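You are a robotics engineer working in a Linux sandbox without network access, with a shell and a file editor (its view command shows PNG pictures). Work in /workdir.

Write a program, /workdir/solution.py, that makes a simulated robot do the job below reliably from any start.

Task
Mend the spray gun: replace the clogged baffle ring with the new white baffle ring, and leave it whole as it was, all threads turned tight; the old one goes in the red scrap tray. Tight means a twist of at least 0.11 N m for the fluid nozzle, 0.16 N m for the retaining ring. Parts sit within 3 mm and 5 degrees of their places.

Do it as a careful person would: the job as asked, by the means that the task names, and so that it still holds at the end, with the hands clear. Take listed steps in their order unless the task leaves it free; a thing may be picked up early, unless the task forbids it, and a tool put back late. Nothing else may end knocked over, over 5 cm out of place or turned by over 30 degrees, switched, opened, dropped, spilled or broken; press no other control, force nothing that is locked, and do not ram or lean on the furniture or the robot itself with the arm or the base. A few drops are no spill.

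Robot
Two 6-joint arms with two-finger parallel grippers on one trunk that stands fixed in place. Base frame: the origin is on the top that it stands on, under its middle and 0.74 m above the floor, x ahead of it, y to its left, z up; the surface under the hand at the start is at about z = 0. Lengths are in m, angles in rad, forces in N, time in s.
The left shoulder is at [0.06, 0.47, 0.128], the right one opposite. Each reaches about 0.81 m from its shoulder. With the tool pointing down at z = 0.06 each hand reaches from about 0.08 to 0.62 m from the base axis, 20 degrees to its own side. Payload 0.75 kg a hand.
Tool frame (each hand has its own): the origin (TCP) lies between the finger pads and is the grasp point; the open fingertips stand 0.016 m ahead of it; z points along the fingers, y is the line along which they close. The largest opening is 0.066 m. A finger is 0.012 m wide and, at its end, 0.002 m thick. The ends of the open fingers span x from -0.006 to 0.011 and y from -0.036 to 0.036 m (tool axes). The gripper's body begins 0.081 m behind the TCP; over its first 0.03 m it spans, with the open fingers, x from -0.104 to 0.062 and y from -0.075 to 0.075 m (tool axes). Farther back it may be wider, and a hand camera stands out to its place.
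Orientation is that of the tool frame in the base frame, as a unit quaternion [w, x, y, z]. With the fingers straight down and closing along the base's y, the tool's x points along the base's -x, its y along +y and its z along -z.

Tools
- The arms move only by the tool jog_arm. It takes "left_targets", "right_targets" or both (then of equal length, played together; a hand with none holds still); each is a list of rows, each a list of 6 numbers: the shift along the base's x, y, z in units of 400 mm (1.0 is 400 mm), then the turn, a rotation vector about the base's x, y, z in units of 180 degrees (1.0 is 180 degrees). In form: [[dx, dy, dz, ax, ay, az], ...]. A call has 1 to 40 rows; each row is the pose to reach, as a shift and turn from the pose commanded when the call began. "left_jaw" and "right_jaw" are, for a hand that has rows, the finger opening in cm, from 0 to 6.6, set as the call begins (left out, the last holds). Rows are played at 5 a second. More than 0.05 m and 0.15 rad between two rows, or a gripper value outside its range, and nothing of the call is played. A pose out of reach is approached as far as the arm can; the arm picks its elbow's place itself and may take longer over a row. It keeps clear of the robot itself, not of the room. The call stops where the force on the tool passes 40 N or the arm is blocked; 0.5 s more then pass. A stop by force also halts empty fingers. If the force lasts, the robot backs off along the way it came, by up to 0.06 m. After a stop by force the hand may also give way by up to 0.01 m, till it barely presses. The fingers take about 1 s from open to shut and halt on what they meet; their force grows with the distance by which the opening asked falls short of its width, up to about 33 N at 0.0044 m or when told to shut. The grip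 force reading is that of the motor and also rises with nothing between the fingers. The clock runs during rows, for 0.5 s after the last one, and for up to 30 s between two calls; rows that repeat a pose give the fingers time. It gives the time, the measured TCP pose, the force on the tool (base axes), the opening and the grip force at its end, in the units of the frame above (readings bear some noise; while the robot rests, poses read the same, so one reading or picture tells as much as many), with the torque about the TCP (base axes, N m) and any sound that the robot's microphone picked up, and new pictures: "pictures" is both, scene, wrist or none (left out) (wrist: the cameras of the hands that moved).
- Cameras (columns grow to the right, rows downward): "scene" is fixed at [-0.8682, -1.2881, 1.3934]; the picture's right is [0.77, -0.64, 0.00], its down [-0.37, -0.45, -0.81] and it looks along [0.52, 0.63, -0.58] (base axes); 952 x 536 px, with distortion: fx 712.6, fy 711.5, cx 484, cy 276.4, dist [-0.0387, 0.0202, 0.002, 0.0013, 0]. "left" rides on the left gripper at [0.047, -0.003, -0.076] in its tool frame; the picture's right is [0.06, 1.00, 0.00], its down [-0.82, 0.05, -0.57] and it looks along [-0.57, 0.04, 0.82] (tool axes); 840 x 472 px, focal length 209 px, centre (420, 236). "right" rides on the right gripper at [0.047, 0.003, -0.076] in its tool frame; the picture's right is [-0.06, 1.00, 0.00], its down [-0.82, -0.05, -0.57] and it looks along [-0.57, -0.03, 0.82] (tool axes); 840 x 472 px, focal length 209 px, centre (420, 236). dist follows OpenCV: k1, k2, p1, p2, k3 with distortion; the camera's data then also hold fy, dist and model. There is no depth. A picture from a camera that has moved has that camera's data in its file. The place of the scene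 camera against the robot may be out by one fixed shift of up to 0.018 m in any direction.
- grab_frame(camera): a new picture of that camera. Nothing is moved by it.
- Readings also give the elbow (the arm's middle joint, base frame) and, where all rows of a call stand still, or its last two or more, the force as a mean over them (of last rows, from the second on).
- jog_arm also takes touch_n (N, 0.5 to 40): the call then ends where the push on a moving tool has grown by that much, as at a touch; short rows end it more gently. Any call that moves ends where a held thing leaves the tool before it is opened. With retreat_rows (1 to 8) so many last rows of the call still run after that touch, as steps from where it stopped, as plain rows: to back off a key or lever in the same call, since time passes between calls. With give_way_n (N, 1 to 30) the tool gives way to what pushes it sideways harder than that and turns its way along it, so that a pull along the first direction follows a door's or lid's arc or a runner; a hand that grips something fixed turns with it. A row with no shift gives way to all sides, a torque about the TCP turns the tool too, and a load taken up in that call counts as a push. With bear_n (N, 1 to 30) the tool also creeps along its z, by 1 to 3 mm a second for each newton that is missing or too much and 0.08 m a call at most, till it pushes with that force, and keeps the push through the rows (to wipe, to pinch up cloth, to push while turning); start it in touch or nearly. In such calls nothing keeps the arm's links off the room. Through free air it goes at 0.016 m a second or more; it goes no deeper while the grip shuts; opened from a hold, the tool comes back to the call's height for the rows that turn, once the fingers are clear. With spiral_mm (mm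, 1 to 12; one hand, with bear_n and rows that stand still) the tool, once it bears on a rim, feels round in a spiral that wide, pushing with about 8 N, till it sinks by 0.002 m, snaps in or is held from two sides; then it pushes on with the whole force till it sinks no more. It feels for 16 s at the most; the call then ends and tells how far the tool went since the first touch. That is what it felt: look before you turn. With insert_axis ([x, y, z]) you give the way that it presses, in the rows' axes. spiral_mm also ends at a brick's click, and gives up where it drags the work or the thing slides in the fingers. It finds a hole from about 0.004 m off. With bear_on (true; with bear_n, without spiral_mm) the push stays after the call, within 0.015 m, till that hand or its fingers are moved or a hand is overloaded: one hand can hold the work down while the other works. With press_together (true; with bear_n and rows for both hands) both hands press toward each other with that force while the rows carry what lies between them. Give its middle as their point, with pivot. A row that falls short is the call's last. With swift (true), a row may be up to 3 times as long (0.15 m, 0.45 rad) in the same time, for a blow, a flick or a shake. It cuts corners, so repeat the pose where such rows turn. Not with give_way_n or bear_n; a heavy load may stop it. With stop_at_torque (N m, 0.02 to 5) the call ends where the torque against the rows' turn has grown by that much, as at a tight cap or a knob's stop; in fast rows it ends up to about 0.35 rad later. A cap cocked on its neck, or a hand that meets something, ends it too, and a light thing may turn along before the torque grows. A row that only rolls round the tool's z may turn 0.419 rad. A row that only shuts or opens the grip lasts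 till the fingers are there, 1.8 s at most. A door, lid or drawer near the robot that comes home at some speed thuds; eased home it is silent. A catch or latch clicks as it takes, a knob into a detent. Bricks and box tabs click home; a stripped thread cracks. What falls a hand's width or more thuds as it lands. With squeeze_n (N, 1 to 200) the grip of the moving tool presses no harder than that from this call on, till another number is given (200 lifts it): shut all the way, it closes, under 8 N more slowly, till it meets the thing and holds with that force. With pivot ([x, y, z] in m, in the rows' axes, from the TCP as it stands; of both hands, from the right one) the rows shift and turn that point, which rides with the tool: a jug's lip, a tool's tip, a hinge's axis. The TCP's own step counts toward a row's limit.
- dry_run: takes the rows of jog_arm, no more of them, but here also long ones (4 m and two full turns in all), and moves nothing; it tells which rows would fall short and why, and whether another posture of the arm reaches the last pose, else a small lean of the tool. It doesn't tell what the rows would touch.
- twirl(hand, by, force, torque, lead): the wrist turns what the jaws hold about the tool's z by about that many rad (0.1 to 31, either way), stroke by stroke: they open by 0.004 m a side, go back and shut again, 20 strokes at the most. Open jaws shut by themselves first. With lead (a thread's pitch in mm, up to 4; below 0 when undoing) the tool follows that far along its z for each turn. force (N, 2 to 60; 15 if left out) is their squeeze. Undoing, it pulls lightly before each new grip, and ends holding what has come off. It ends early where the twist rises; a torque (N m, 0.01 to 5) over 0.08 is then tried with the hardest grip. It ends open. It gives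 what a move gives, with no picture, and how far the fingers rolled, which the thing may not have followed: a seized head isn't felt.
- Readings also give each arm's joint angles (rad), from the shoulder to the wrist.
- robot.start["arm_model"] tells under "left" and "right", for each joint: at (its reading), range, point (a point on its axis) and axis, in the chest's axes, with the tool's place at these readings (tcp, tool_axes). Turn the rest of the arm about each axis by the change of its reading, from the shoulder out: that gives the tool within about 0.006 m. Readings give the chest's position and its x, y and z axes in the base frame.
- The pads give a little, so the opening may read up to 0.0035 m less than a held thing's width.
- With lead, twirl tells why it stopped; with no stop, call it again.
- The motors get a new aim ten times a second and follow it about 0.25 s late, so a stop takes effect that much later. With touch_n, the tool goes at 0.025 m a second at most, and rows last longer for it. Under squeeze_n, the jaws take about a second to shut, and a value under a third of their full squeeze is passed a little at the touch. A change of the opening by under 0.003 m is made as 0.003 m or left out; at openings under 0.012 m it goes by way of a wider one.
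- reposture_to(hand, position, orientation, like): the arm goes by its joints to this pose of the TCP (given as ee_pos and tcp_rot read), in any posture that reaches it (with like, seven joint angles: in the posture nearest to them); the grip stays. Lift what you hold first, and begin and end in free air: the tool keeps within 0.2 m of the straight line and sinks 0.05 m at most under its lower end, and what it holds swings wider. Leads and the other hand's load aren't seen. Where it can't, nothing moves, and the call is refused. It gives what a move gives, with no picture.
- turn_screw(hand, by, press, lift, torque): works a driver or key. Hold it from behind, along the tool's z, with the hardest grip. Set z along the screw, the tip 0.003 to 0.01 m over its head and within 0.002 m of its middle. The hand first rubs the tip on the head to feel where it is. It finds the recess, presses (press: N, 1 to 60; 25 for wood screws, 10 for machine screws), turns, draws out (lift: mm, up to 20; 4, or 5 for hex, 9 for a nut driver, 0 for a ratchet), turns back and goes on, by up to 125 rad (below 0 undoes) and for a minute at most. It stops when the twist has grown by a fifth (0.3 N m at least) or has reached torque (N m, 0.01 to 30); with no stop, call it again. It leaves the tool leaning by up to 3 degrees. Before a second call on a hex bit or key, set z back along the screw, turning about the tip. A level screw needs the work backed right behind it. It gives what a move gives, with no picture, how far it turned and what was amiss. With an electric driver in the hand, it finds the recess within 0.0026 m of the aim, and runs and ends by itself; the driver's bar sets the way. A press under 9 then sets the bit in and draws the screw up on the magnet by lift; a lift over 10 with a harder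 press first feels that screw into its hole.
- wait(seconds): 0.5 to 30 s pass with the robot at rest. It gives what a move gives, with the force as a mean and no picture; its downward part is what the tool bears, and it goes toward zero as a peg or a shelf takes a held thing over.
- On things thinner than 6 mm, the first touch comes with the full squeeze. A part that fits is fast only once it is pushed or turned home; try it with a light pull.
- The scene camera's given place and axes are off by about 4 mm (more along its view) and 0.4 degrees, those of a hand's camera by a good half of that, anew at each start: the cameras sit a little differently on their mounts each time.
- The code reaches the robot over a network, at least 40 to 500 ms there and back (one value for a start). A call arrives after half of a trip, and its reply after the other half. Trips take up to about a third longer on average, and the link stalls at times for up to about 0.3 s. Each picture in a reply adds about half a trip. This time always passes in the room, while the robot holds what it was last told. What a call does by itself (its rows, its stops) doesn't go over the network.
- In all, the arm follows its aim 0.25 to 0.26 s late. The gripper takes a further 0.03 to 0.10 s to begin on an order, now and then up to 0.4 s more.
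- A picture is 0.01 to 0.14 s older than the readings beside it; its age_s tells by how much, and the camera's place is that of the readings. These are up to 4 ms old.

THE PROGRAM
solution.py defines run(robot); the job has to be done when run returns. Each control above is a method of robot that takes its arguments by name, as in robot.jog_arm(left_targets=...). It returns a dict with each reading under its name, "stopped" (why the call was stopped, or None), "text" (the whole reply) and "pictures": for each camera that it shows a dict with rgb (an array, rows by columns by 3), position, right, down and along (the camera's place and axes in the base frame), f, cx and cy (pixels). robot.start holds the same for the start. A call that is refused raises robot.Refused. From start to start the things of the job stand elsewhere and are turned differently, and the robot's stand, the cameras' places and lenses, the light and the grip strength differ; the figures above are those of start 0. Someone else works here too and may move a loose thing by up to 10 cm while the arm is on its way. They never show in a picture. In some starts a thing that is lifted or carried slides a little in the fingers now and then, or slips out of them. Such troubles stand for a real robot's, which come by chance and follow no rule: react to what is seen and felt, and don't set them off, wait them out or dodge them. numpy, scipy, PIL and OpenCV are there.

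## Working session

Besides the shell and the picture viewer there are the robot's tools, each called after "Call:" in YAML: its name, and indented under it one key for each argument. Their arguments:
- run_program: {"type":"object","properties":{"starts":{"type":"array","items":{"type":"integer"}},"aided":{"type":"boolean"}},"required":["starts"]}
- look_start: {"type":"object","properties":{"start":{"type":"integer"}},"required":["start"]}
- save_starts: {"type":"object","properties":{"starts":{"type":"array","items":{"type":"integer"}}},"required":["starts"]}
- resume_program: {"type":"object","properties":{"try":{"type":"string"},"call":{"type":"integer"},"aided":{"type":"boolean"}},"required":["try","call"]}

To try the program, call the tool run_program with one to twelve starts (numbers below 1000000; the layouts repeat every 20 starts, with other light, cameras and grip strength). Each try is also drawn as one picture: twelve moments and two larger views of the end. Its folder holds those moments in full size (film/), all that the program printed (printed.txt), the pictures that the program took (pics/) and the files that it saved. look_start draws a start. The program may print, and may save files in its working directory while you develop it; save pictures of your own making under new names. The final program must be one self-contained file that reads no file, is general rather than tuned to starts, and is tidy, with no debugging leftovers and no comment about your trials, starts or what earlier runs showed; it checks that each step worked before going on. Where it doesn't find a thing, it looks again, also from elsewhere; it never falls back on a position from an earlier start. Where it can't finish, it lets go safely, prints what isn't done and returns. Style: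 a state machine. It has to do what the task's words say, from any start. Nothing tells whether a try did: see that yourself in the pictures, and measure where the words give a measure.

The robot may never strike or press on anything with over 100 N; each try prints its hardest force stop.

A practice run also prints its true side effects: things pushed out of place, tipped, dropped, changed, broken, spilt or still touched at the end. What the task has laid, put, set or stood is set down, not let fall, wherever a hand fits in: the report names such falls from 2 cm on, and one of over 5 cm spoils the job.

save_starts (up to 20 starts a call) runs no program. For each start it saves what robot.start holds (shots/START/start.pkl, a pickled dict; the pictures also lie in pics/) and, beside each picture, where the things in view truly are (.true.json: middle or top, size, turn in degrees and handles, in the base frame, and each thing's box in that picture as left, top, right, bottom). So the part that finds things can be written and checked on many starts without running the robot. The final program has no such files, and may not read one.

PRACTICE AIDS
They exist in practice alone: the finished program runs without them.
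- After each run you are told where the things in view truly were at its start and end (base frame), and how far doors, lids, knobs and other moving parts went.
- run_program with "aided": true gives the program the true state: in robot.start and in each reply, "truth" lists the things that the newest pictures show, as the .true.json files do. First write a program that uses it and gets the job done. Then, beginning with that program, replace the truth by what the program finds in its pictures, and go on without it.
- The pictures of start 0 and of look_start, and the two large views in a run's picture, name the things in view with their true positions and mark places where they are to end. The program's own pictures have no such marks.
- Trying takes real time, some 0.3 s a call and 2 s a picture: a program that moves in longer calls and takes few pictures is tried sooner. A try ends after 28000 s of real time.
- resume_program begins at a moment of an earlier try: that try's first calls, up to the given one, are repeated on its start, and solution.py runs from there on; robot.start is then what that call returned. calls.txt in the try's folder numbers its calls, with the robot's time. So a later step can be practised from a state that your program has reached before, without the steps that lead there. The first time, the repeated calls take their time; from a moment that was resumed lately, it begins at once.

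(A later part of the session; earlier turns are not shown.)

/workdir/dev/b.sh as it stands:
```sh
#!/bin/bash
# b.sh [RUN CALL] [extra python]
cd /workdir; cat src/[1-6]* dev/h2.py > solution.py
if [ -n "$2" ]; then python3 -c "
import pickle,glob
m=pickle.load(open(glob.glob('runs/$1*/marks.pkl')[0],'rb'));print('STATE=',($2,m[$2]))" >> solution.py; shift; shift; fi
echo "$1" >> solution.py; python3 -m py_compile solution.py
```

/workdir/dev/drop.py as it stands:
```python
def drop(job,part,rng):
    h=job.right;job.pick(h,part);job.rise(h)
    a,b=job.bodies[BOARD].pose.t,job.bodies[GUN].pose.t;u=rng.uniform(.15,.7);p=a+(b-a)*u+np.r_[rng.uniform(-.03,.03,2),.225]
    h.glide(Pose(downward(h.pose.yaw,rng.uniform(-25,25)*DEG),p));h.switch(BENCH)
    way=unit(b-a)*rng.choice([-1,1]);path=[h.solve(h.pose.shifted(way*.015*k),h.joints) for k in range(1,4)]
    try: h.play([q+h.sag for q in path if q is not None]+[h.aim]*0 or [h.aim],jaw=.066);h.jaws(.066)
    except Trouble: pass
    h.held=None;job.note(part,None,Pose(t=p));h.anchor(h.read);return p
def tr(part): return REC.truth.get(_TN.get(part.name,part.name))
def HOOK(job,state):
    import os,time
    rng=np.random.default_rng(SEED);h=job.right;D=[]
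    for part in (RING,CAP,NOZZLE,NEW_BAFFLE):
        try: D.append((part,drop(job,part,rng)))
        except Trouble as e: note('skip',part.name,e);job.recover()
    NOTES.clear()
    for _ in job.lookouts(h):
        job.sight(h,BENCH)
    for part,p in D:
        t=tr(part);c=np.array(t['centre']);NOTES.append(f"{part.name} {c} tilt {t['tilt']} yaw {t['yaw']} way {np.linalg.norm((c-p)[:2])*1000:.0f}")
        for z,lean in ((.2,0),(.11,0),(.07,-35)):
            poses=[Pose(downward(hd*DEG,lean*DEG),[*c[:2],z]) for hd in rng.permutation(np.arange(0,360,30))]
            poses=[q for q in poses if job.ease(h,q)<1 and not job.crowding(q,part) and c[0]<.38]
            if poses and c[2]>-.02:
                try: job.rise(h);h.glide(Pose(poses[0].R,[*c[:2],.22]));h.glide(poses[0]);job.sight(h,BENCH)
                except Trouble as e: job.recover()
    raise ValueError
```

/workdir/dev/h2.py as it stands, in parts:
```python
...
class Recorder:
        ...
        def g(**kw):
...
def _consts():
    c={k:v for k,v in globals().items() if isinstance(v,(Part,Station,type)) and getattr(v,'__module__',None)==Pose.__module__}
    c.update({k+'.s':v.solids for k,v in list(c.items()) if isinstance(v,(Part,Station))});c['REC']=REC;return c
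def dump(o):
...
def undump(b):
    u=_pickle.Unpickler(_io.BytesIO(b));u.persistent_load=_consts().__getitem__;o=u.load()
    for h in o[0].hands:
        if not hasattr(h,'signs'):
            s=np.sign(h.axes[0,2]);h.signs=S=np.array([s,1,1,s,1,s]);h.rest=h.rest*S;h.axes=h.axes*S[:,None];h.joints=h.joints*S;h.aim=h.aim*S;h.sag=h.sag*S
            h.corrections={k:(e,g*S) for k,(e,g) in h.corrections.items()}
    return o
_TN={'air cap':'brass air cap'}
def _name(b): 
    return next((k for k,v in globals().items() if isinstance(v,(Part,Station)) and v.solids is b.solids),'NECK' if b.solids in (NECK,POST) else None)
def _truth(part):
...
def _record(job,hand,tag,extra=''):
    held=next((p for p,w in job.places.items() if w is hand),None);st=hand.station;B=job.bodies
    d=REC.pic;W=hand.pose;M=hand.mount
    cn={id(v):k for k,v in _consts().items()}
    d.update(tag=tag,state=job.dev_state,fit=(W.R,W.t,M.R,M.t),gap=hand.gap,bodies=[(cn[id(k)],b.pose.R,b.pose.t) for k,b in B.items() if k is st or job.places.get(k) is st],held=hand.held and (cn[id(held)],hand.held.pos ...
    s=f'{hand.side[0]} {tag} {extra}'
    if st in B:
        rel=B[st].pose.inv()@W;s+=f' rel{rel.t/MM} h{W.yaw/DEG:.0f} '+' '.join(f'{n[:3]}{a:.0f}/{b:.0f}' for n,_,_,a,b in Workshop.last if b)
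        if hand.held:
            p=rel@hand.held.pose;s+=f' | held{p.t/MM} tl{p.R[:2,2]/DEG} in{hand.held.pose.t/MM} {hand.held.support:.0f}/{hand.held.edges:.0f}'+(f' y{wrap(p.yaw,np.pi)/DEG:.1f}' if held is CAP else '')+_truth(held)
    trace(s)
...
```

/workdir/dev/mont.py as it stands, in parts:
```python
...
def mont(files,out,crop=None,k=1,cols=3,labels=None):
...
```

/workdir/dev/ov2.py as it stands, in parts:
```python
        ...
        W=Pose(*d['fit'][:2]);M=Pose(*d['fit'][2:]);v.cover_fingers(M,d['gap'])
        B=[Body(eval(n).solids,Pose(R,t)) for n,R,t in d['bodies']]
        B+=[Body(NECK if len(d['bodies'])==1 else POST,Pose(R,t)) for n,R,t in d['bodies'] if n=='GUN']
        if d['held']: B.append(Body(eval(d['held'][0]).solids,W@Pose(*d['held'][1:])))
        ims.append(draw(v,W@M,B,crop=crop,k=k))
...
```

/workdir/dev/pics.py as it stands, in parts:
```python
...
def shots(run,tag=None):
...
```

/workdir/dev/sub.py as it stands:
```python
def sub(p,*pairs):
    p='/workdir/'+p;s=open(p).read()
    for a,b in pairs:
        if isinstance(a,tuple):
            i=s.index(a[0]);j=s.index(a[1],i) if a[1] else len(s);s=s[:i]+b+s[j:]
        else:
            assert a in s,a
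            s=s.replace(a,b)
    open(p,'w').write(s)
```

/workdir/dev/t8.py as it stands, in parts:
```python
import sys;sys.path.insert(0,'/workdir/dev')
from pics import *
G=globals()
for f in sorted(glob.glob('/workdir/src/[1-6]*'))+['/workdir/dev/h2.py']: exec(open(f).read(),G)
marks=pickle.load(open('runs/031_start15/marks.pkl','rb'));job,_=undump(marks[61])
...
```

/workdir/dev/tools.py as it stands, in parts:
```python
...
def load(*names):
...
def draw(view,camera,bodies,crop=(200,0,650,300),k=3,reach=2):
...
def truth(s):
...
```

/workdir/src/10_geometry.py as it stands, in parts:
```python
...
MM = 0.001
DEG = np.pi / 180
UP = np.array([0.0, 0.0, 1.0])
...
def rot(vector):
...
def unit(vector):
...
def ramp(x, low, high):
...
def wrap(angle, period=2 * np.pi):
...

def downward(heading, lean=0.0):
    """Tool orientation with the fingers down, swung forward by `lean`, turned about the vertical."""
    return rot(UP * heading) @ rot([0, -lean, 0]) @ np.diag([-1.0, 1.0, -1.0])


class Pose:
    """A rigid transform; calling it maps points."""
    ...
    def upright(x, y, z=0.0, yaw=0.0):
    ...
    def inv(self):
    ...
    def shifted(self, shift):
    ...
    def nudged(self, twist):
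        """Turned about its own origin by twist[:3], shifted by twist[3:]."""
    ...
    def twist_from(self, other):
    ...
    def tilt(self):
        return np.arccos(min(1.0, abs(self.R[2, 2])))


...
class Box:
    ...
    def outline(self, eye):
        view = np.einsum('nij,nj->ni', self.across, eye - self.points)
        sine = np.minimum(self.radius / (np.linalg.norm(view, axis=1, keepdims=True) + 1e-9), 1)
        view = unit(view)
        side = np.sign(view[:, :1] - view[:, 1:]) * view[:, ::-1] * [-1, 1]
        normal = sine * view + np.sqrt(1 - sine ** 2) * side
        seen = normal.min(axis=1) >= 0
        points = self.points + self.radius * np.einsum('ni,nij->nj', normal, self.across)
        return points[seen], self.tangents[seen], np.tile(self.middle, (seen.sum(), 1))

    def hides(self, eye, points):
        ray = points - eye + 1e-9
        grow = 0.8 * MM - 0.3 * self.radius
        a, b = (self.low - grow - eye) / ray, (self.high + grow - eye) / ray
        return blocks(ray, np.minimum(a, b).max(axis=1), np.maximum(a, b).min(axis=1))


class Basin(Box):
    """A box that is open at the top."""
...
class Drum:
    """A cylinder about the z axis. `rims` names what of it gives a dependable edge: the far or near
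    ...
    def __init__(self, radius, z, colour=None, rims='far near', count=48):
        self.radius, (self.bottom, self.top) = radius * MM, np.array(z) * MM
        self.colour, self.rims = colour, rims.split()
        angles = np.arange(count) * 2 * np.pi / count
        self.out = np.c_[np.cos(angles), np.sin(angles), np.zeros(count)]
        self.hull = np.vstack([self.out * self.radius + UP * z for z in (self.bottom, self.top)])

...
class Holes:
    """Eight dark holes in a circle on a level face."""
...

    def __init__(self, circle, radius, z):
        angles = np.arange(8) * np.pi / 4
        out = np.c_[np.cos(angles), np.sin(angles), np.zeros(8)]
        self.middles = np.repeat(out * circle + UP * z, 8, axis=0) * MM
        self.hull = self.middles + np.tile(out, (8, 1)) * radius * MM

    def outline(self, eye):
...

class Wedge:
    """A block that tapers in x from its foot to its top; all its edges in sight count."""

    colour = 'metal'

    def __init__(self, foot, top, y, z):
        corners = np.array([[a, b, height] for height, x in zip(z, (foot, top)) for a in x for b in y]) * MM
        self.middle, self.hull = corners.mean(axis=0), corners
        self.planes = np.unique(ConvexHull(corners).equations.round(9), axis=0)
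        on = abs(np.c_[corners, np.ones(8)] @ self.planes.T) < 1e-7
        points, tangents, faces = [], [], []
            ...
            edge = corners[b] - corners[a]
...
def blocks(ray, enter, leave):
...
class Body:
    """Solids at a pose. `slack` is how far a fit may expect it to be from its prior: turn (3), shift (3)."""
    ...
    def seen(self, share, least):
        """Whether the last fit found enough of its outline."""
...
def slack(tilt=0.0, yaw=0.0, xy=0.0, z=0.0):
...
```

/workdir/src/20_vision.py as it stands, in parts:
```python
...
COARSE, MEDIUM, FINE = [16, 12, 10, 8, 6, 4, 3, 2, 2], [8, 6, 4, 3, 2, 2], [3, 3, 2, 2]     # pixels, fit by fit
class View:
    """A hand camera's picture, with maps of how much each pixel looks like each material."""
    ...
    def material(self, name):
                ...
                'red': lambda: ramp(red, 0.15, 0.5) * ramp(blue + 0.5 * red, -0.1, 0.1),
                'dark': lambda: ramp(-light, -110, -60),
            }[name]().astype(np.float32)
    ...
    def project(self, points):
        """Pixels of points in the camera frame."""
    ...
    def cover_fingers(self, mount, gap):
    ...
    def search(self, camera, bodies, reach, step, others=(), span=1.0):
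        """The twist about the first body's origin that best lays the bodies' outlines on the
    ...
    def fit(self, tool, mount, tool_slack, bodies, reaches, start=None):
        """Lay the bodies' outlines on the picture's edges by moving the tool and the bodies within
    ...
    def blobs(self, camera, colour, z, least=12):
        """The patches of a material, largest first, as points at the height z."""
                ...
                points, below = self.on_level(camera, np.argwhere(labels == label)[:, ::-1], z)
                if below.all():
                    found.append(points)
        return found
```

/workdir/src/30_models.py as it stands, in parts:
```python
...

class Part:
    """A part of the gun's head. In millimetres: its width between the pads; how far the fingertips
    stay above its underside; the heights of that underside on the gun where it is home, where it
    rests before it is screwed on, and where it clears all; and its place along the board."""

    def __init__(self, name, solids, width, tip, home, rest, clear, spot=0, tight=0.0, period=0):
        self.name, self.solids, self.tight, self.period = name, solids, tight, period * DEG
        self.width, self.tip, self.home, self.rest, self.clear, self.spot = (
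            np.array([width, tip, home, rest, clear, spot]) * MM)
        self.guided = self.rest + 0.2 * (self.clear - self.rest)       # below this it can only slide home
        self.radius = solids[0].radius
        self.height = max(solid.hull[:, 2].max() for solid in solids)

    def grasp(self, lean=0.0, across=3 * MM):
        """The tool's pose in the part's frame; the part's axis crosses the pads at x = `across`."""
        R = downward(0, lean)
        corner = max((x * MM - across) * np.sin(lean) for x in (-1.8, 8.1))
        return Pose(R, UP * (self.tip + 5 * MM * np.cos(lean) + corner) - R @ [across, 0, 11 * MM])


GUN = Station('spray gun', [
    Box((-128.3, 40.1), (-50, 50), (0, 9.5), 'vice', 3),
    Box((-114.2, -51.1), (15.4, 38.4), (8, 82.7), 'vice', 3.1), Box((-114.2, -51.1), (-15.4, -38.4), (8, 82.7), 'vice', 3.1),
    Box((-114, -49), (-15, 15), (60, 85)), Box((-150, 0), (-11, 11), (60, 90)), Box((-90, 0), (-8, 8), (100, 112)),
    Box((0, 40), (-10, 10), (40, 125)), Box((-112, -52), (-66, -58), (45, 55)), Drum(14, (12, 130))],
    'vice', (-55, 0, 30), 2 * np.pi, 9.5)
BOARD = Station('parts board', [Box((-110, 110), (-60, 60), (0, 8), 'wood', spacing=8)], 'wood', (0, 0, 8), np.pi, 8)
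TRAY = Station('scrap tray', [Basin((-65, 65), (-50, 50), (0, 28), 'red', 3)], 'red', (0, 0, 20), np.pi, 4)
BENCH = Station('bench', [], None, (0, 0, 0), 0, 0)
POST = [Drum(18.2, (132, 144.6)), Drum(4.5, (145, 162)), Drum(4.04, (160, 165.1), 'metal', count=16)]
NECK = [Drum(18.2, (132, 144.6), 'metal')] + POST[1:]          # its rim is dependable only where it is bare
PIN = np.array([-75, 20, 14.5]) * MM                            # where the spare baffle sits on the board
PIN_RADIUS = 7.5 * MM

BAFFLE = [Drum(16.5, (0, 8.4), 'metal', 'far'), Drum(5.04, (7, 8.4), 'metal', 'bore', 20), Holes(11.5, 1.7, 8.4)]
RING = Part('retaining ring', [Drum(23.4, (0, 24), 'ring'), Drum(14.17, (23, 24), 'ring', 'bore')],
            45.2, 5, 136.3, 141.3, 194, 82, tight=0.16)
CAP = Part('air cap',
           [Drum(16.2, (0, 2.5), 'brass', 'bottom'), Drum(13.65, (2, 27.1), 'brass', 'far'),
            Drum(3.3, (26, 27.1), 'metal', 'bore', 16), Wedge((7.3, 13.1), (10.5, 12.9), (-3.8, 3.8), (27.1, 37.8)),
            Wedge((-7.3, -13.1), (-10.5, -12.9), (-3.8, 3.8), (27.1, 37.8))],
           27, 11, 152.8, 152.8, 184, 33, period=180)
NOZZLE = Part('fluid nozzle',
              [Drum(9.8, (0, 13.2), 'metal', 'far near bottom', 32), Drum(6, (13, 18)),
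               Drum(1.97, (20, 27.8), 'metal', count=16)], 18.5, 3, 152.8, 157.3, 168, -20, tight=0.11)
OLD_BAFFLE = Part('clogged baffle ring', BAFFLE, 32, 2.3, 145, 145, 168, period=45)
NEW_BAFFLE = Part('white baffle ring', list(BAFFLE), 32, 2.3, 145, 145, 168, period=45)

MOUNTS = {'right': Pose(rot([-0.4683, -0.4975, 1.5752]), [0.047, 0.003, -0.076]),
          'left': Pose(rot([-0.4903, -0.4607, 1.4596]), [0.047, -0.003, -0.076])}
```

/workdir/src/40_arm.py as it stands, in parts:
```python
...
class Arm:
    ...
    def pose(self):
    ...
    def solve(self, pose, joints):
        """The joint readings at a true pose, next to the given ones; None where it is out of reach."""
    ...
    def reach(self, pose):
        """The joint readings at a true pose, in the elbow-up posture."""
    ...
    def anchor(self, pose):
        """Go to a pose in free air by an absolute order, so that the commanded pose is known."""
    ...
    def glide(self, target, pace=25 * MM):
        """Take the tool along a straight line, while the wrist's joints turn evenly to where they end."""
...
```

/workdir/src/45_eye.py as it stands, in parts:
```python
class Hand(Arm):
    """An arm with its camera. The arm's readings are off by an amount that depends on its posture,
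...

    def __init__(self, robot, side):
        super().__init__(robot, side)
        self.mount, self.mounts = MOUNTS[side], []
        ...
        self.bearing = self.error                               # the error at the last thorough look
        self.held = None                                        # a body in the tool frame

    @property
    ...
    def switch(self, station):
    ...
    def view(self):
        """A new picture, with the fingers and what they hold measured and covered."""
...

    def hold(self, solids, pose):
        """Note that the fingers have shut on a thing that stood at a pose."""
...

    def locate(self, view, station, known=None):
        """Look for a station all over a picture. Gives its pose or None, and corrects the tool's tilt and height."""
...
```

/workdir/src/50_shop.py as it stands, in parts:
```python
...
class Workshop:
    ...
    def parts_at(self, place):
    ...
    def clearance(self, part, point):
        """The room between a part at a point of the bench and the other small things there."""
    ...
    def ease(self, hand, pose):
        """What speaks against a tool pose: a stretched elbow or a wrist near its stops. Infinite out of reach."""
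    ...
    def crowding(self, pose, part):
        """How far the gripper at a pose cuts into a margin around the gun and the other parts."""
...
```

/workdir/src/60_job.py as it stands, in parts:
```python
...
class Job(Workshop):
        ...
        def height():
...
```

Call:
resume_program:
  try: "031_start5"
  call: 257
  aided: true

```text
start 5: the program ran to its end; ended at 843 s after 169 calls; force stops 0; side effects: sg aircap is still touched; picture: runs/032_start5/film.png
truly, at the start (base frame, m): spray gun vice middle [0.175, 0.022, 0.083], turned -115.0 degrees; white baffle ring middle [0.316, -0.168, 0.019], turned -87.0 degrees; brass air cap middle [0.158, -0.031, 0.173], turned -115.0 degrees; retaining ring middle [0.158, -0.031, 0.149], turned -115.0 degrees; red scrap tray inside top [0.27, 0.254, 0.004], turned -110.0 degrees; gun parts board middle [0.301, -0.244, 0.011], turned -87.0 degrees; red scrap tray middle [0.27, 0.254, 0.014], turned -110.0 degrees; spray gun leaflet middle [0.584, 0.062, 0.133], turned -92.0 degrees
truly, at the end (base frame, m): spray gun vice middle [0.175, 0.022, 0.083], turned -115.0 degrees; white baffle ring middle [0.245, -0.198, 0.013], turned -84.0 degrees; brass air cap middle [0.269, -0.166, 0.05], turned 170.0 degrees; fluid nozzle middle [0.283, -0.224, 0.022], turned -172.0 degrees; retaining ring middle [0.27, -0.16, 0.02], turned -169.0 degrees; clogged baffle ring middle [0.158, -0.031, 0.15], turned -115.0 degrees; red scrap tray inside top [0.27, 0.254, 0.004], turned -110.0 degrees; gun parts board middle [0.301, -0.244, 0.011], turned -87.0 degrees; red scrap tray middle [0.27, 0.254, 0.014], turned -110.0 degrees; spray gun leaflet middle [0.584, 0.062, 0.133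], turned -92.0 degrees
retaining ring [ 0.3 -0.2  0. ] tilt 0 yaw -169.0 way 11
air cap [ 0.3 -0.2  0.1] tilt 0 yaw 170.0 way 4
fluid nozzle [ 0.3 -0.2  0. ] tilt 0 yaw -172.0 way 23
white baffle ring [ 0.2 -0.2  0. ] tilt 0 yaw -84.0 way 8
END scrap the old baffle 426 cpu 12
```

```bash
cd /workdir && python3 - <<'EOF'
import sys;sys.path.insert(0,'/workdir/dev')
from sub import sub
sub('dev/drop.py',
(("    a,b=job","    try: h.play"),'''    while 1:
        p=np.r_[rng.uniform(.12,.34),rng.uniform(-.36,-.09),.225];T=Pose(downward(rng.uniform(-180,180)*DEG,rng.choice([-1,1])*rng.uniform(45,100)*DEG),p)
        if job.ease(h,T)<.5 and not job.crowding(T,part) and job.clearance(part,p)>.03 and all(np.linalg.norm((p-job.bodies[o].pose.t)[:2])>.07 for o in job.parts_at(None)): break
    h.glide(Pose(downward(h.pose.yaw),p+UP*.02));h.glide(T);h.switch(BENCH)
    way=rot(UP*rng.uniform(0,7))[0];path=[h.solve(h.pose.shifted(way*.015*k),h.joints) for k in range(1,4)]
'''),
("h.anchor(h.read);return p","h.anchor(h.read);h.glide(Pose(downward(0),p+UP*.02));return p"),
("{c} tilt","{c*1000} tilt"))
EOF
dev/b.sh 031_start5 257 "SEED=2;$(echo; cat dev/drop.py)"
```

```text
(no output)
```

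Call:
resume_program:
  try: "031_start5"
  call: 257
  aided: true

```text
start 5: the program ran to its end; ended at 854 s after 161 calls; force stops 0; side effects: sg ring on the floor; picture: runs/033_start5/film.png
truly, at the start (base frame, m): spray gun vice middle [0.175, 0.022, 0.083], turned -115.0 degrees; white baffle ring middle [0.316, -0.168, 0.019], turned -87.0 degrees; brass air cap middle [0.158, -0.031, 0.173], turned -115.0 degrees; retaining ring middle [0.158, -0.031, 0.149], turned -115.0 degrees; red scrap tray inside top [0.27, 0.254, 0.004], turned -110.0 degrees; gun parts board middle [0.301, -0.244, 0.011], turned -87.0 degrees; red scrap tray middle [0.27, 0.254, 0.014], turned -110.0 degrees; spray gun leaflet middle [0.584, 0.062, 0.133], turned -92.0 degrees
truly, at the end (base frame, m): spray gun vice middle [0.175, 0.022, 0.083], turned -115.0 degrees; white baffle ring middle [0.268, -0.333, 0.025], turned 101.0 degrees; brass air cap middle [0.02, -0.286, 0.015], turned 19.0 degrees; fluid nozzle middle [0.299, -0.302, 0.018], turned 161.0 degrees; retaining ring middle [-0.726, -2.275, -0.716], turned 178.0 degrees; clogged baffle ring middle [0.158, -0.031, 0.15], turned -115.0 degrees; red scrap tray inside top [0.27, 0.254, 0.004], turned -110.0 degrees; gun parts board middle [0.301, -0.245, 0.011], turned -86.0 degrees; red scrap tray middle [0.27, 0.254, 0.014], turned -110.0 degrees
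retaining ring [ -726. -2275.  -716.] tilt 90 yaw 178.0 way 2288
air cap [  20. -286.   15.] tilt 97 yaw 19.0 way 143
fluid nozzle [ 299. -302.   18.] tilt 90 yaw 161.0 way 73
white baffle ring [ 268. -333.   25.] tilt 90 yaw 101.0 way 16
END scrap the old baffle 418 cpu 11
```

```bash
cd /workdir && cat > dev/cr.py <<'EOF'
# cr.py RUN name n0 [max] : crops around a thing's true place in each picture from call n0 on
import sys;sys.path.insert(0,'/workdir/dev')
from pics import *
load('10','20','30')
ims=[];lab=[]
for spec in sys.argv[1:]:
  run,name,n0,mx=spec.split(':');k=0;got=[]
  for d,p in shots(glob.glob(f'/workdir/runs/{run}*')[0][9:]):
    t=next((t for t in d.get('truth') or [] if name in t['name'] and 'centre' in t),None)
    if t and d['n']>=int(n0) and 'fit' in d:
        v=View(p);C=Pose(*d['fit'][:2])@Pose(*d['fit'][2:]);q=C.inv()(t['centre']);u=v.project(q).astype(int)
        if q[2]>0 and 0<u[0]<840 and 0<u[1]<300:
            im=cv2.copyMakeBorder(v.rgb,50,50,50,50,cv2.BORDER_CONSTANT)[u[1]:u[1]+100,u[0]:u[0]+100]
            got.append((q[2],d['n'],cv2.resize(im,None,fx=3,fy=3,interpolation=cv2.INTER_CUBIC)))
  for z,n,im in sorted(got,key=lambda g:g[0])[:int(mx)]: ims.append(im);lab.append(f'{n} {z*1000:.0f}')
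mont(ims,'/workdir/v/a.png',cols=6,labels=lab)
EOF
grep -n "sight" runs/033_start5/trace.txt | tail -16 | cut -c1-110; python3 dev/cr.py 033:cap:375:4 033:nozzle:375:4 033:white:375:4 030_start0:cap:156:6
```

```text
21: 345 r sight parts board True [ 300.  -240.2] -87 err[-0.5  0.3 -0.   0.   0.   0.6] rel[-74.2  20.4 198.8]
27: 371 r sight spray gun True [157.2 -27.3] -116 err[-0.9  0.2 -0.   0.   0.  -0.8] rel[ 181.1 -119.8  267.6]
28: 373 r sight parts board True [ 314.5 -243.7] -87 err[-0.7 -1.9 -0.   0.   0.  -3.7] rel[ 179.  -302.6  267
29: 375 r sight parts board True [ 302.8 -240.9] -87 err[-0.5 -0.2  0.   0.   0.   0.5] rel[ 320.4 -198.5  273
30: 377 r sight spray gun True [155.2 -30.3] -116 err[-1.2  0.1  0.   0.   0.  -0.9] rel[198.4   0.8 268.4] h6
31: 379 r sight parts board True [ 301.2 -243.1] -87 err[-0.4  0.1  0.   0.   0.   0.1] rel[ 249.6 -249.9  272
32: 381 r sight parts board True [ 313.8 -244.1] -87 err[-0.8 -2.5 -0.   0.   0.  -8.4] rel[ 100.1 -251.6  261
33: 384 r sight spray gun True [162.  -19.1] -118 err[ 1.5 -0.9 -0.   0.   0.  -6.5] rel[  20.1 -286.1  201. ]
34: 388 r sight parts board False [ 313.8 -244.1] -87 err[ 1.5 -0.9 -0.   0.   0.  -6.5] rel[  19.6 -285.7  10
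35: 392 r sight parts board True [ 293.6 -243.7] -87 err[-0.3 -0.7  0.   0.   0.  -6.5] rel[  20.5 -286.5   70
36: 396 r sight parts board True [ 301.4 -243.2] -87 err[-0.3  0.4  0.   0.   0.   0.8] rel[ 299.2 -301.1  206
37: 400 r sight parts board True [ 301.6 -242.7] -87 err[-0.1  0.7  0.   0.   0.   0.6] rel[ 299.3 -302.4  108
38: 405 r sight parts board True [ 301.9 -246.8] -88 err[-0.3  0.5 -0.   0.   0.   0.2] rel[ 297.2 -302.3   66
39: 409 r sight parts board True [ 305.1 -245.9] -87 err[-1.3  0.1 -0.   0.   0.   2.1] rel[ 267.5 -334.4  202
40: 413 r sight parts board True [ 301.7 -243.6] -87 err[-0.2  0.9  0.   0.   0.   0.5] rel[ 267.4 -332.8  106
41: 418 r sight parts board True [ 302.3 -247.2] -88 err[0.1 0.8 0.  0.  0.  1.9] rel[ 269.6 -332.6   72.1] h-
```

View /workdir/v/a.png

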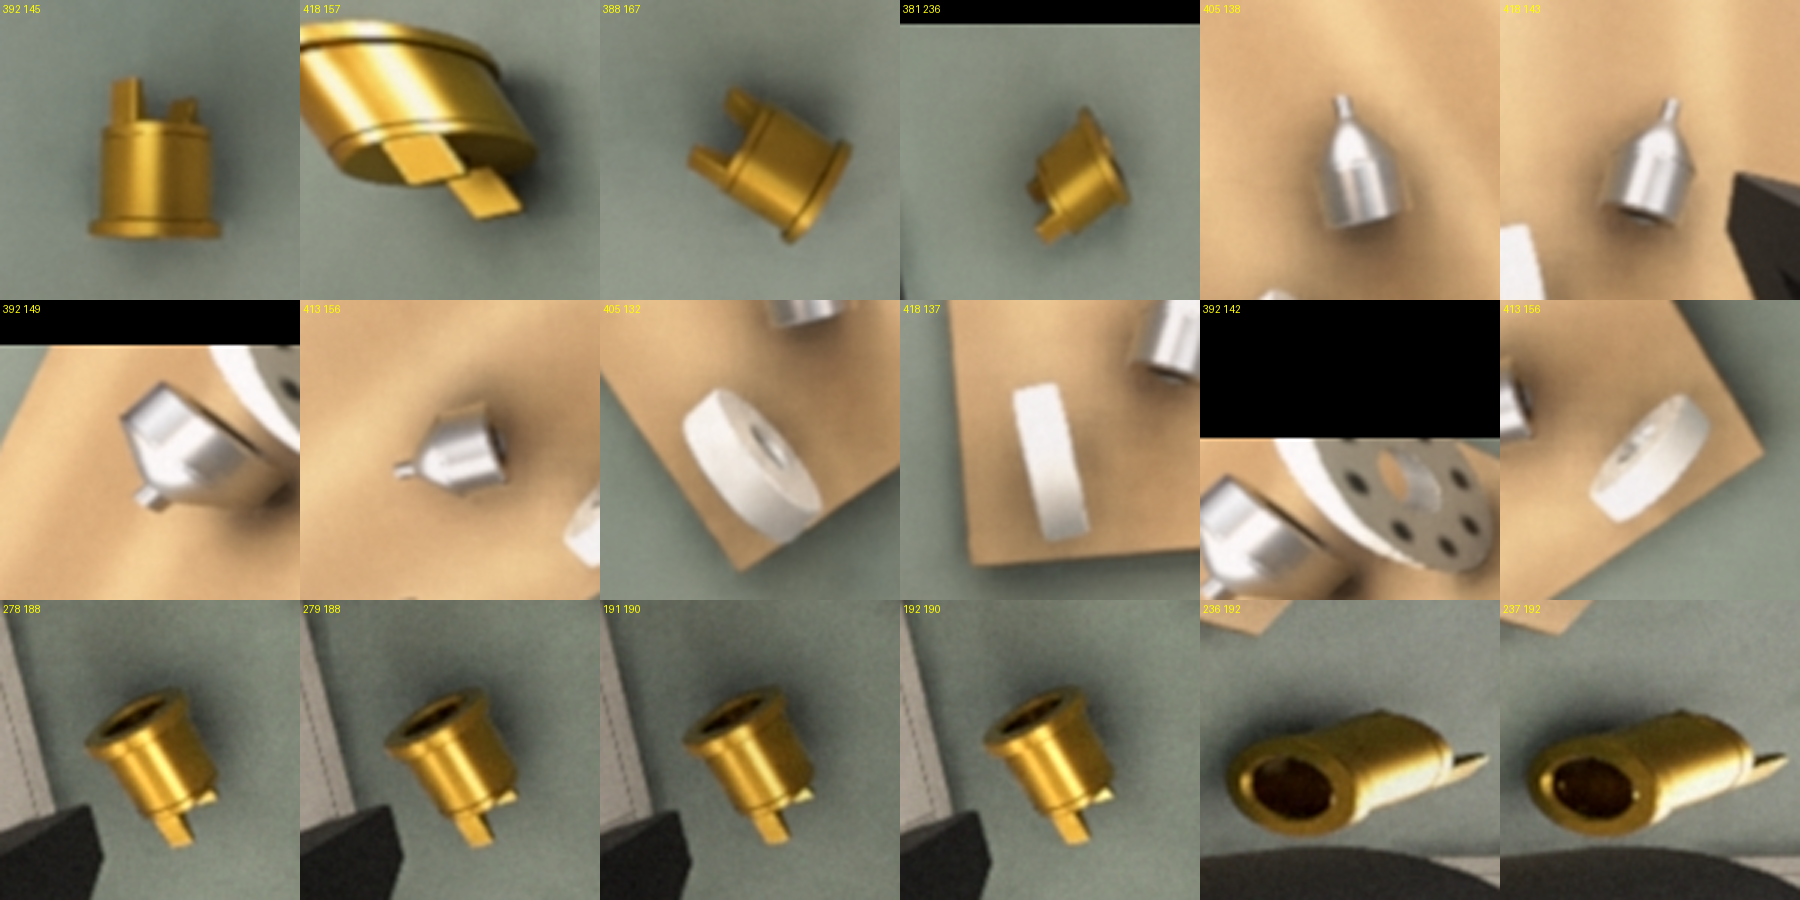

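```bash
cd /workdir && cat > dev/lf.py <<'EOF'
import sys;sys.path.insert(0,'/workdir/dev')
from pics import *
load('10','20','30')
ims=[]
for s in range(20):
    st=pickle.load(open(f'shots/{s}/start.pkl','rb'));T=truth(s);L=T['spray gun leaflet'];o=f"{s} {L['centre'][:2]} {L['yaw']} {L['size'] if s==0 else ''}"
    P=Pose.upright(*L['centre'][:2],0,L['yaw']*DEG)
    for side in ('right','left'):
        p=st['pictures'][side];v=View(p);v.cover_fingers(MOUNTS[side],.066);C=Pose(np.array([p['right'],p['down'],p['along']]).T,p['position'])
        v.maps['paper']=m=(ramp(v.red,-.01,.03)*ramp(-v.red,-.16,-.12)*ramp(v.blue,-.2,-.15)*ramp(v.image.max(axis=2),70,100)).astype(np.float32)
        B=v.blobs(C,'paper',0,2000)
        if B: q=P.inv()(B[0]);o+=f' | n{len(B[0])} foot {np.percentile(q[:,1],[0,.5])*1000} x{B[0][:,0].min():.2f}'
        else: o+=' | none'
        if s in (0,1,5,9) and side=='right': im=v.rgb.copy();im[(m>.6)&(v.covered==0)]=[255,0,255];ims.append(im)
    print(o)
mont(ims,'/workdir/v/a.png',cols=4,k=.5,crop=(0,0,840,472))
EOF
python3 dev/lf.py
```

```text
0 [0.531, -0.085] -92.0 [0.42, 0.193, 0.265] | n25589 foot [-99.4 -95.1] x0.43 | n20469 foot [-107.1 -102.8] x0.43
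1 [0.419, -0.069] -91.0  | n37151 foot [-106.5  -99.9] x0.32 | n23426 foot [-95.5 -91.2] x0.33
2 [0.492, -0.142] -103.0  | n29276 foot [-77.4 -71.1] x0.37 | n41803 foot [-511.6 -499.9] x0.23
3 [0.483, -0.053] -82.0  | n11956 foot [-141.4 -137.5] x0.31 | n17898 foot [-246.  -242.4] x0.13
4 [0.511, -0.049] -84.0  | n24139 foot [-97.1 -93.5] x0.39 | n6336 foot [-110.6 -108.3] x0.38
5 [0.584, 0.062] -92.0  | n18275 foot [-88.2 -83.3] x0.49 | n28890 foot [-106.   -96.1] x0.47
6 [0.517, 0.127] -81.0  | n16032 foot [-85.5 -82.2] x0.45 | n28301 foot [-107.  -100.6] x0.38
7 [0.458, -0.135] -86.0  | n34533 foot [-101.6  -95.3] x0.34 | n24903 foot [-254.7 -245.4] x0.12
8 [0.461, -0.146] -96.0  | n36750 foot [-115.4 -106.4] x0.33 | n19393 foot [-118.8 -115.9] x0.32
9 [0.496, -0.059] -97.0  | n16900 foot [-93. -90.] x0.38 | n14625 foot [-473.4 -468.8] x0.10
10 [0.46, -0.124] -87.0  | n27612 foot [-86.3 -80.4] x0.38 | n56107 foot [-277.9 -275.6] x0.12
11 [0.529, -0.114] -103.0  | none | n22697 foot [-558.4 -553.1] x0.14
12 [0.565, -0.177] -90.0  | n30696 foot [-81.7 -74.1] x0.48 | n33964 foot [-443.2 -437. ] x0.12
13 [0.524, -0.022] -76.0  | n19325 foot [-74.1 -66.3] x0.47 | n41963 foot [-118.  -109.3] x0.23
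14 [0.517, -0.115] -79.0  | n26023 foot [-87.2 -76.2] x0.42 | n18892 foot [-106.7 -102.9] x0.38
15 [0.562, 0.06] -92.0  | n4132 foot [430.9 437.6] x0.98 | n9381 foot [-433.1 -430.4] x0.15
16 [0.539, -0.115] -93.0  | n30270 foot [-88.8 -86.4] x0.44 | n14112 foot [-98.7 -94. ] x0.45
17 [0.509, -0.115] -87.0  | n26556 foot [-118.7 -114.3] x0.38 | n17104 foot [-79.2 -76.4] x0.42
18 [0.52, -0.009] -87.0  | n18375 foot [-92.7 -87.6] x0.44 | n43185 foot [-344.3 -342.4] x0.12
19 [0.463, 0.064] -80.0  | n13700 foot [-72.3 -67.3] x0.41 | n26037 foot [-84.6 -72.2] x0.37
```

View /workdir/v/a.png

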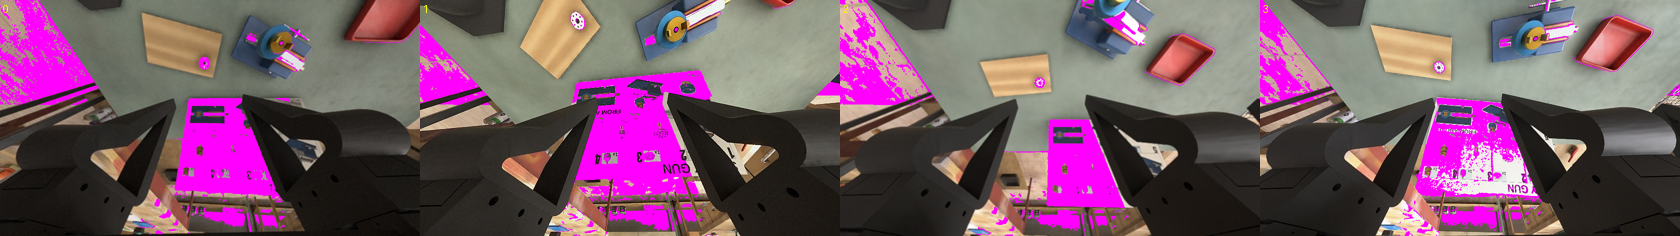

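```bash
cd /workdir && cp -r src src_031 && cat > /tmp/e4.py <<'EOF'
import sys;sys.path.insert(0,'/workdir/dev')
from sub import sub
sub('src/10_geometry.py',
('''def downward(''','''def circle(count):
    angles = np.arange(count) * 2 * np.pi / count
    return np.c_[np.cos(angles), np.sin(angles), np.zeros(count)]


def downward('''),
("np.arccos(min(1.0, abs(self.R[2, 2])))","np.arccos(np.clip(self.R[2, 2], -1, 1))"),
("""        angles = np.arange(count) * 2 * np.pi / count
        self.out = np.c_[np.cos(angles), np.sin(angles), np.zeros(count)]
""","""        self.out = circle(count)
"""),
("""        angles = np.arange(8) * np.pi / 4
        out = np.c_[np.cos(angles), np.sin(angles), np.zeros(8)]
        self.middles = np.repeat(out * circle + UP * z, 8, axis=0) * MM
        self.hull = self.middles + np.tile(out, (8, 1)) * radius * MM
""","""        self.middles = np.repeat(circle(8) * pitch + UP * z, 8, axis=0) * MM
        self.hull = self.middles + np.tile(circle(8), (8, 1)) * radius * MM
"""),
("def __init__(self, circle, radius, z):","def __init__(self, pitch, radius, z):"),
(("class Wedge:","        on = abs("),'''class Convex:
    """The convex hull of some corners."""

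    def __init__(self, corners):
        self.hull = np.array(corners) * MM
        self.middle = self.hull.mean(axis=0)
        self.planes = np.unique(ConvexHull(self.hull).equations.round(9), axis=0)

    def hides(self, eye, points):
        ray = points - eye
        slope = ray @ self.planes[:, :3].T + 1e-12
        crossing = (0.6 * MM - self.planes @ np.r_[eye, 1]) / slope
        return blocks(ray, np.where(slope < 0, crossing, -9).max(axis=1), np.where(slope > 0, crossing, 9).min(axis=1))


class Turned:
    """A body of revolution that gives its outer outline from any side. It is made of convex pieces,
    each a list of (radius, z)."""

    def __init__(self, colour, *pieces):
        self.colour = colour
        self.pieces = [Convex(np.vstack([circle(24) * radius + UP * z for radius, z in piece])) for piece in pieces]
        self.hull = np.vstack([piece.hull for piece in self.pieces])

    def outline(self, eye):
        parts = []
        for piece in self.pieces:
            rays, (along, *across) = piece.hull - eye, np.linalg.svd([piece.middle - eye])[2]
            flat = rays @ np.transpose(across) / (rays @ along)[:, None] * np.linalg.norm(piece.middle - eye)
            order = cv2.convexHull(np.float32(flat / MM), returnPoints=False)[:, 0]
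            order = np.r_[order, order[0]]
            lengths = np.r_[0, np.cumsum(np.linalg.norm(np.diff(flat[order], axis=0), axis=1))]
            place = np.interp(np.arange(0, lengths[-1], 1.8 * MM), lengths, np.arange(len(order)))
            first, second = piece.hull[order[place.astype(int)]], piece.hull[order[place.astype(int) + 1]]
            points = first + (place % 1)[:, None] * (second - first)
            free = ~np.any([other.hides(eye, 2 * points - eye) & (other is not piece) for other in self.pieces], axis=0)
            parts.append((points[free], unit(second - first)[free], np.tile(piece.middle, (free.sum(), 1))))
        return tuple(np.vstack(column) for column in zip(*parts))

    def hides(self, eye, points):
        return np.any([piece.hides(eye, points) for piece in self.pieces], axis=0)


class Wedge(Convex):
    """A block that tapers in x from its foot to its top; all its edges in sight count."""

    colour = 'metal'

    def __init__(self, foot, top, y, z):
        super().__init__([[a, b, height] for height, x in zip(z, (foot, top)) for a in x for b in y])
        corners = self.hull
'''),
('''(seen.sum(), 1))

    def hides(self, eye, points):
        ray = points - eye
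        slope = ray @ self.planes[:, :3].T + 1e-12
        crossing = (0.6 * MM - self.planes @ np.r_[eye, 1]) / slope
        return blocks(ray, np.where(slope < 0, crossing, -9).max(axis=1), np.where(slope > 0, crossing, 9).min(axis=1))


class Finger''','''(seen.sum(), 1))


class Finger'''))
sub('src/30_models.py',
(("class Part:","GUN = Station"),'''class Part:
    """A part of the gun's head. `postures` gives its solids for each tilt (in degrees) at which it can lie.
    In millimetres: its width between the pads; how far the fingertips stay above its underside; the heights
    of that underside on the gun where it is home, where it rests before it is screwed on, and where it clears
    all; and its place along the board."""

    def __init__(self, name, postures, width, tip, home, rest, clear, spot=0, tight=0.0, period=0):
        self.name, self.tight, self.period = name, tight, period * DEG
        self.postures = {tilt * DEG: solids for tilt, solids in postures.items()}
        self.solids, self.shape, *_ = postures.values()
        self.width, self.tip, self.home, self.rest, self.clear, self.spot = (
            np.array([width, tip, home, rest, clear, spot]) * MM)
        self.guided = self.rest + 0.2 * (self.clear - self.rest)       # below this it can only slide home
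        self.radius = self.solids[0].radius
        self.height = max(solid.hull[:, 2].max() for solid in self.solids)
        self.middle = UP * min(self.height / 2, self.tip + 5 * MM)

    def posture(self, pose):
        return min(self.postures, key=lambda tilt: abs(tilt - pose.tilt))

    def body(self, pose):
        return Body(self.postures[self.posture(pose)], pose)

    def resting(self, R, point):
        """Its pose, turned by R, with its middle over a point and its lowest edge at that point's height."""
        return Pose(R, point - np.r_[(R @ self.middle)[:2], (self.shape[0].hull @ R[2]).min()])

    def settled(self, pose, z):
        """How it comes to lie on a level at z when it is let go at a pose."""
        R = rot(unit(np.cross(UP, pose.R[:, 2])) * (self.posture(pose) - pose.tilt)) @ pose.R
        return self.resting(R, np.r_[pose(self.middle)[:2], z])

    def grasp(self, pose, heading, lean):
        """The tool's pose for taking it. On its side, it is taken across its axis."""
        point = pose(self.middle)
        if not self.posture(pose):
            point = pose.t + UP * (self.tip + 5 * MM * (np.cos(lean) + abs(np.sin(lean))))
        elif self.posture(pose) < np.pi:
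            heading += wrap(np.arctan2(pose.R[1, 2], pose.R[0, 2]) - heading, np.pi)
        return Pose(downward(heading, lean), point) @ Pose(t=-PAD)


PAD = np.array([3, 0, 11]) * MM                                 # the middle of the pads, in the tool frame
'''),
(("BAFFLE = [Drum","MOUNTS ="),'''RING = Part('retaining ring',
            {0: [Drum(23.4, (0, 24), 'ring'), Drum(14.17, (23, 24), 'ring', 'bore')],
             90: [Turned('ring', [(23.4, 0), (23.4, 24)])],
             180: [Drum(23.4, (24, 0), 'ring'), Drum(19, (1, 0), 'metal', 'bore')]},
            45.2, 5, 136.3, 141.3, 194, 82, tight=0.16)
CAP = Part('air cap',
           {0: [Drum(16.2, (0, 2.5), 'brass', 'bottom'), Drum(13.65, (2, 27.1), 'brass', 'far'),
                Drum(3.3, (26, 27.1), 'metal', 'bore', 16), Wedge((7.3, 13.1), (10.5, 12.9), (-3.8, 3.8), (27.1, 37.8)),
                Wedge((-7.3, -13.1), (-10.5, -12.9), (-3.8, 3.8), (27.1, 37.8))],
            96: [Turned('brass', [(16.2, 0), (16.2, 2.5)], [(13.65, 2), (13.65, 27.1)])]},
           27, 11, 152.8, 152.8, 184, 33, period=180)
NOZZLE = Part('fluid nozzle',
              {0: [Drum(9.8, (0, 13.2), 'metal', 'far near bottom', 32), Drum(6, (13, 18)),
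                   Drum(1.97, (20, 27.8), 'metal', count=16)],
               90: [Turned('metal', [(9.8, 0), (9.8, 13.2), (2, 23)], [(2, 22), (2, 27.8)])]},
              18.5, 3, 152.8, 157.3, 168, -20, tight=0.11)
OLD_BAFFLE, NEW_BAFFLE = (
    Part(name, {0: [Drum(16.5, (0, 8.4), 'metal', 'far'), Drum(5.04, (7, 8.4), 'metal', 'bore', 20), Holes(11.5, 1.7, 8.4)],
                90: [Turned('metal', [(16.5, 0), (16.5, 8.4)])]}, 32, 2.3, 145, 145, 168, period=45)
    for name in ('clogged baffle ring', 'white baffle ring'))

'''))
sub('src/20_vision.py',
("""                'dark': lambda""","""                'paper': lambda: ramp(red, -0.01, 0.03) * ramp(-red, -0.16, -0.12) * ramp(blue, -0.2, -0.15) * ramp(light, 70, 100),
                'dark': lambda"""),
("""                if below.all():
                    found.append(points)""","""                if below.mean() > 0.5:
                    found.append(points[below])"""))
sub('src/45_eye.py',
("""        self.held = None                                        # a body in the tool frame
""","""        self.part = self.held = None                            # what it holds, and its body in the tool frame
        self.slid = False
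"""),
(("    def hold(","    def locate("),'''    def hold(self, part, pose):
        """Note that the fingers have shut on a part that lay at a pose: they have drawn it square to the pads."""
        inside = self.pose.inv() @ pose
        inside = inside.nudged(np.r_[np.cross(inside.R[:, 2], unit(inside.R[:, 2] * [1, 0, 1])), 0, -inside.t[1], 0])
        self.part, self.held, self.slid = part, Body(part.body(pose).solids, inside, self.GIVE), False
        self.held.prior = inside

    def measure_held(self, view):
        """Follow the held part as it settles between the pads; where it fits badly, see if it has slid."""
        def sought(solids, pose, reach, prior=None):
            twist, score = view.search(self.mount, [Body(solids, pose)], np.array([0, 0, 0, reach[0], 0, reach[1]]) * MM,
                                       slack(1, 1, 0.7, 1))
            body = Body(solids, pose.nudged(twist), self.GIVE)
            body.prior = prior or body.pose
            return score, body

        def fitted(body):
            view.fit(Pose(), self.mount, slack(), [body], FINE)
            return body

        pose, shape, middle = self.held.pose, self.part.shape, Pose(t=self.held.pose(self.part.middle))
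        body = fitted(sought(self.held.solids, pose, (2, 1), self.held.prior)[1])
        if not body.seen(0.7, 15):
            stayed = fitted(sought(shape, body.pose, (2, 2))[1])
            swung = [middle @ Pose(rot([0, angle * DEG, 0])) @ middle.inv() @ pose for angle in range(-42, 43, 6)]
            moved = fitted(max((sought(shape, other, (12, 12)) for other in swung), key=lambda guess: guess[0])[1])
            if moved.seen(0.65, 20) and moved.support / moved.edges > stayed.support / (stayed.edges + 1) + 0.25:
                body, self.slid = moved, True
        if body.seen(0.4, 12):
            self.held = body

'''),
('''    def __init__(self, robot, side):
        super()''','''    GIVE = [0, 1.5 * DEG, 2 * DEG, 1.5 * MM, 0.4 * MM, 1.2 * MM]       # how a part may settle between the pads

    def __init__(self, robot, side):
        super()'''))
sub('dev/h2.py',
("""    c.update({k+'.s':v.solids for k,v in list(c.items()) if isinstance(v,(Part,Station))});""","""    c.update({k+'.%d'%round(t/DEG):s for k,v in list(c.items()) if isinstance(v,Part) for t,s in v.postures.items() if t})
    c.update({k+'.s':v.solids for k,v in list(c.items()) if isinstance(v,(Part,Station))});"""),
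("v.solids is b.solids)","(v.solids is b.solids or any(s is b.solids for s in getattr(v,'postures',{}).values())))"),
("    return o\n","""        for k,v in dict(slid=False,part=None,mounts=[]).items(): h.__dict__.setdefault(k,v)
    o[0].__dict__.setdefault('leaflet',np.zeros((0,3)))
    return o
"""))
sub('dev/ov2.py',("B=[Body(eval(n).solids,Pose(R,t)) for","B=[eval(n).body(Pose(R,t)) if isinstance(eval(n),Part) else Body(eval(n).solids,Pose(R,t)) for"),
("Body(eval(d['held'][0]).solids,W@","Body(eval(d['held'][0]).shape if d.get('shape') else eval(d['held'][0]).solids,W@"))
sub('dev/h2.py',("d.update(tag=tag,","d.update(shape=bool(hand.held and hand.held.solids is held.shape),tag=tag,"))
EOF
python3 /tmp/e4.py; cat > dev/hs.py <<'EOF'
# hs.py RUN... : held-part measurement on every picture, starting from the recorded held pose
import sys;sys.path.insert(0,'/workdir/dev')
from pics import *
import time
load('10','20','30','40','45');U=np.r_[[DEG]*3,[MM]*3];ims=[];lab=[]
F=View.fit;R=[]
def f(s,*a): r=F(s,*a);R.append(a[3][0]);return r
View.fit=f
for run in sys.argv[1:]:
  S={};t=time.time()
  for d,p in shots(glob.glob(f'/workdir/runs/{run}*')[0][9:]):
    if not d.get('held'): continue
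    h=Hand.__new__(Hand);h.mount=Pose(*d['fit'][2:]);o=h.part=eval(d['held'][0]);h.slid=False
    h.held=Body(o.solids,Pose(*d['held'][1:]),h.GIVE);h.held.prior=p0=h.held.pose
    v=View(p);v.cover_fingers(h.mount,d['gap']);R.clear();h.measure_held(v);sh=[b.support/(b.edges+1e-9) for b in R]
    S.setdefault(d['held'][0],[]).append(sh+[np.nan]*(3-len(sh)))
    if h.slid:
        print(run,d['n'],o.name,h.held.pose.twist_from(p0)/U,np.round(np.array(sh)*100));ims.append(draw(v,h.mount,[h.held],crop=(345,120,495,270),k=2));lab.append(str(d['n']))
  print(run,'%.0fs'%(time.time()-t),' | '.join(f"{k[:3]} n{len(a)} min{np.min(np.array(a)[:,0]):.2f} med{np.median(np.array(a)[:,0]):.2f} gain{np.nanmax(np.r_[0,np.array(a)[:,2]-np.array(a)[:,1]]):.2f}" for k,a in S.items()))
if ims: mont(ims[:12],'/workdir/v/a.png',cols=6,labels=lab)
EOF
python3 dev/hs.py 030_start7 031_start3 031_start8 030_start2 031_start1
```

```text
030_start7 106 retaining ring [-0.3 22.9  1.7  7.8  0.8  6.7] [11.  4. 77.]
030_start7 108 retaining ring [-0.4 22.7  1.9  7.7  0.8  6.8] [12.  4. 75.]
030_start7 109 retaining ring [-0.4 22.8  1.9  7.8  0.8  6.7] [12.  4. 76.]
030_start7 112 retaining ring [-0.1 19.2  0.8  7.   0.4  8.1] [11.  2. 66.]
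030_start7 2s RIN n5 min0.11 med0.12 gain0.74 | CAP n6 min0.89 med0.93 gain0.00 | NOZ n7 min0.54 med0.85 gain0.00
031_start3 6s RIN n28 min0.44 med0.89 gain0.01 | CAP n25 min0.75 med0.80 gain0.00 | NOZ n15 min0.57 med0.87 gain0.06 | OLD n4 min0.84 med0.91 gain0.00 | NEW n12 min0.86 med1.00 gain0.00
031_start8 6s RIN n28 min0.24 med0.69 gain0.17 | CAP n21 min0.82 med0.85 gain0.00 | NOZ n17 min0.32 med0.76 gain0.07 | OLD n4 min0.89 med0.94 gain0.00 | NEW n13 min0.91 med1.00 gain0.00
030_start2 10s RIN n92 min0.29 med0.77 gain0.24 | CAP n26 min0.91 med0.94 gain0.00 | NOZ n18 min0.57 med0.80 gain0.01 | OLD n4 min0.59 med0.94 gain0.00 | NEW n15 min0.92 med1.00 gain0.00
031_start1 2s RIN n5 min0.71 med0.80 gain0.00 | CAP n6 min0.92 med0.95 gain0.00 | NOZ n7 min0.58 med0.93 gain0.00 | OLD n12 min0.87 med0.89 gain0.00
```

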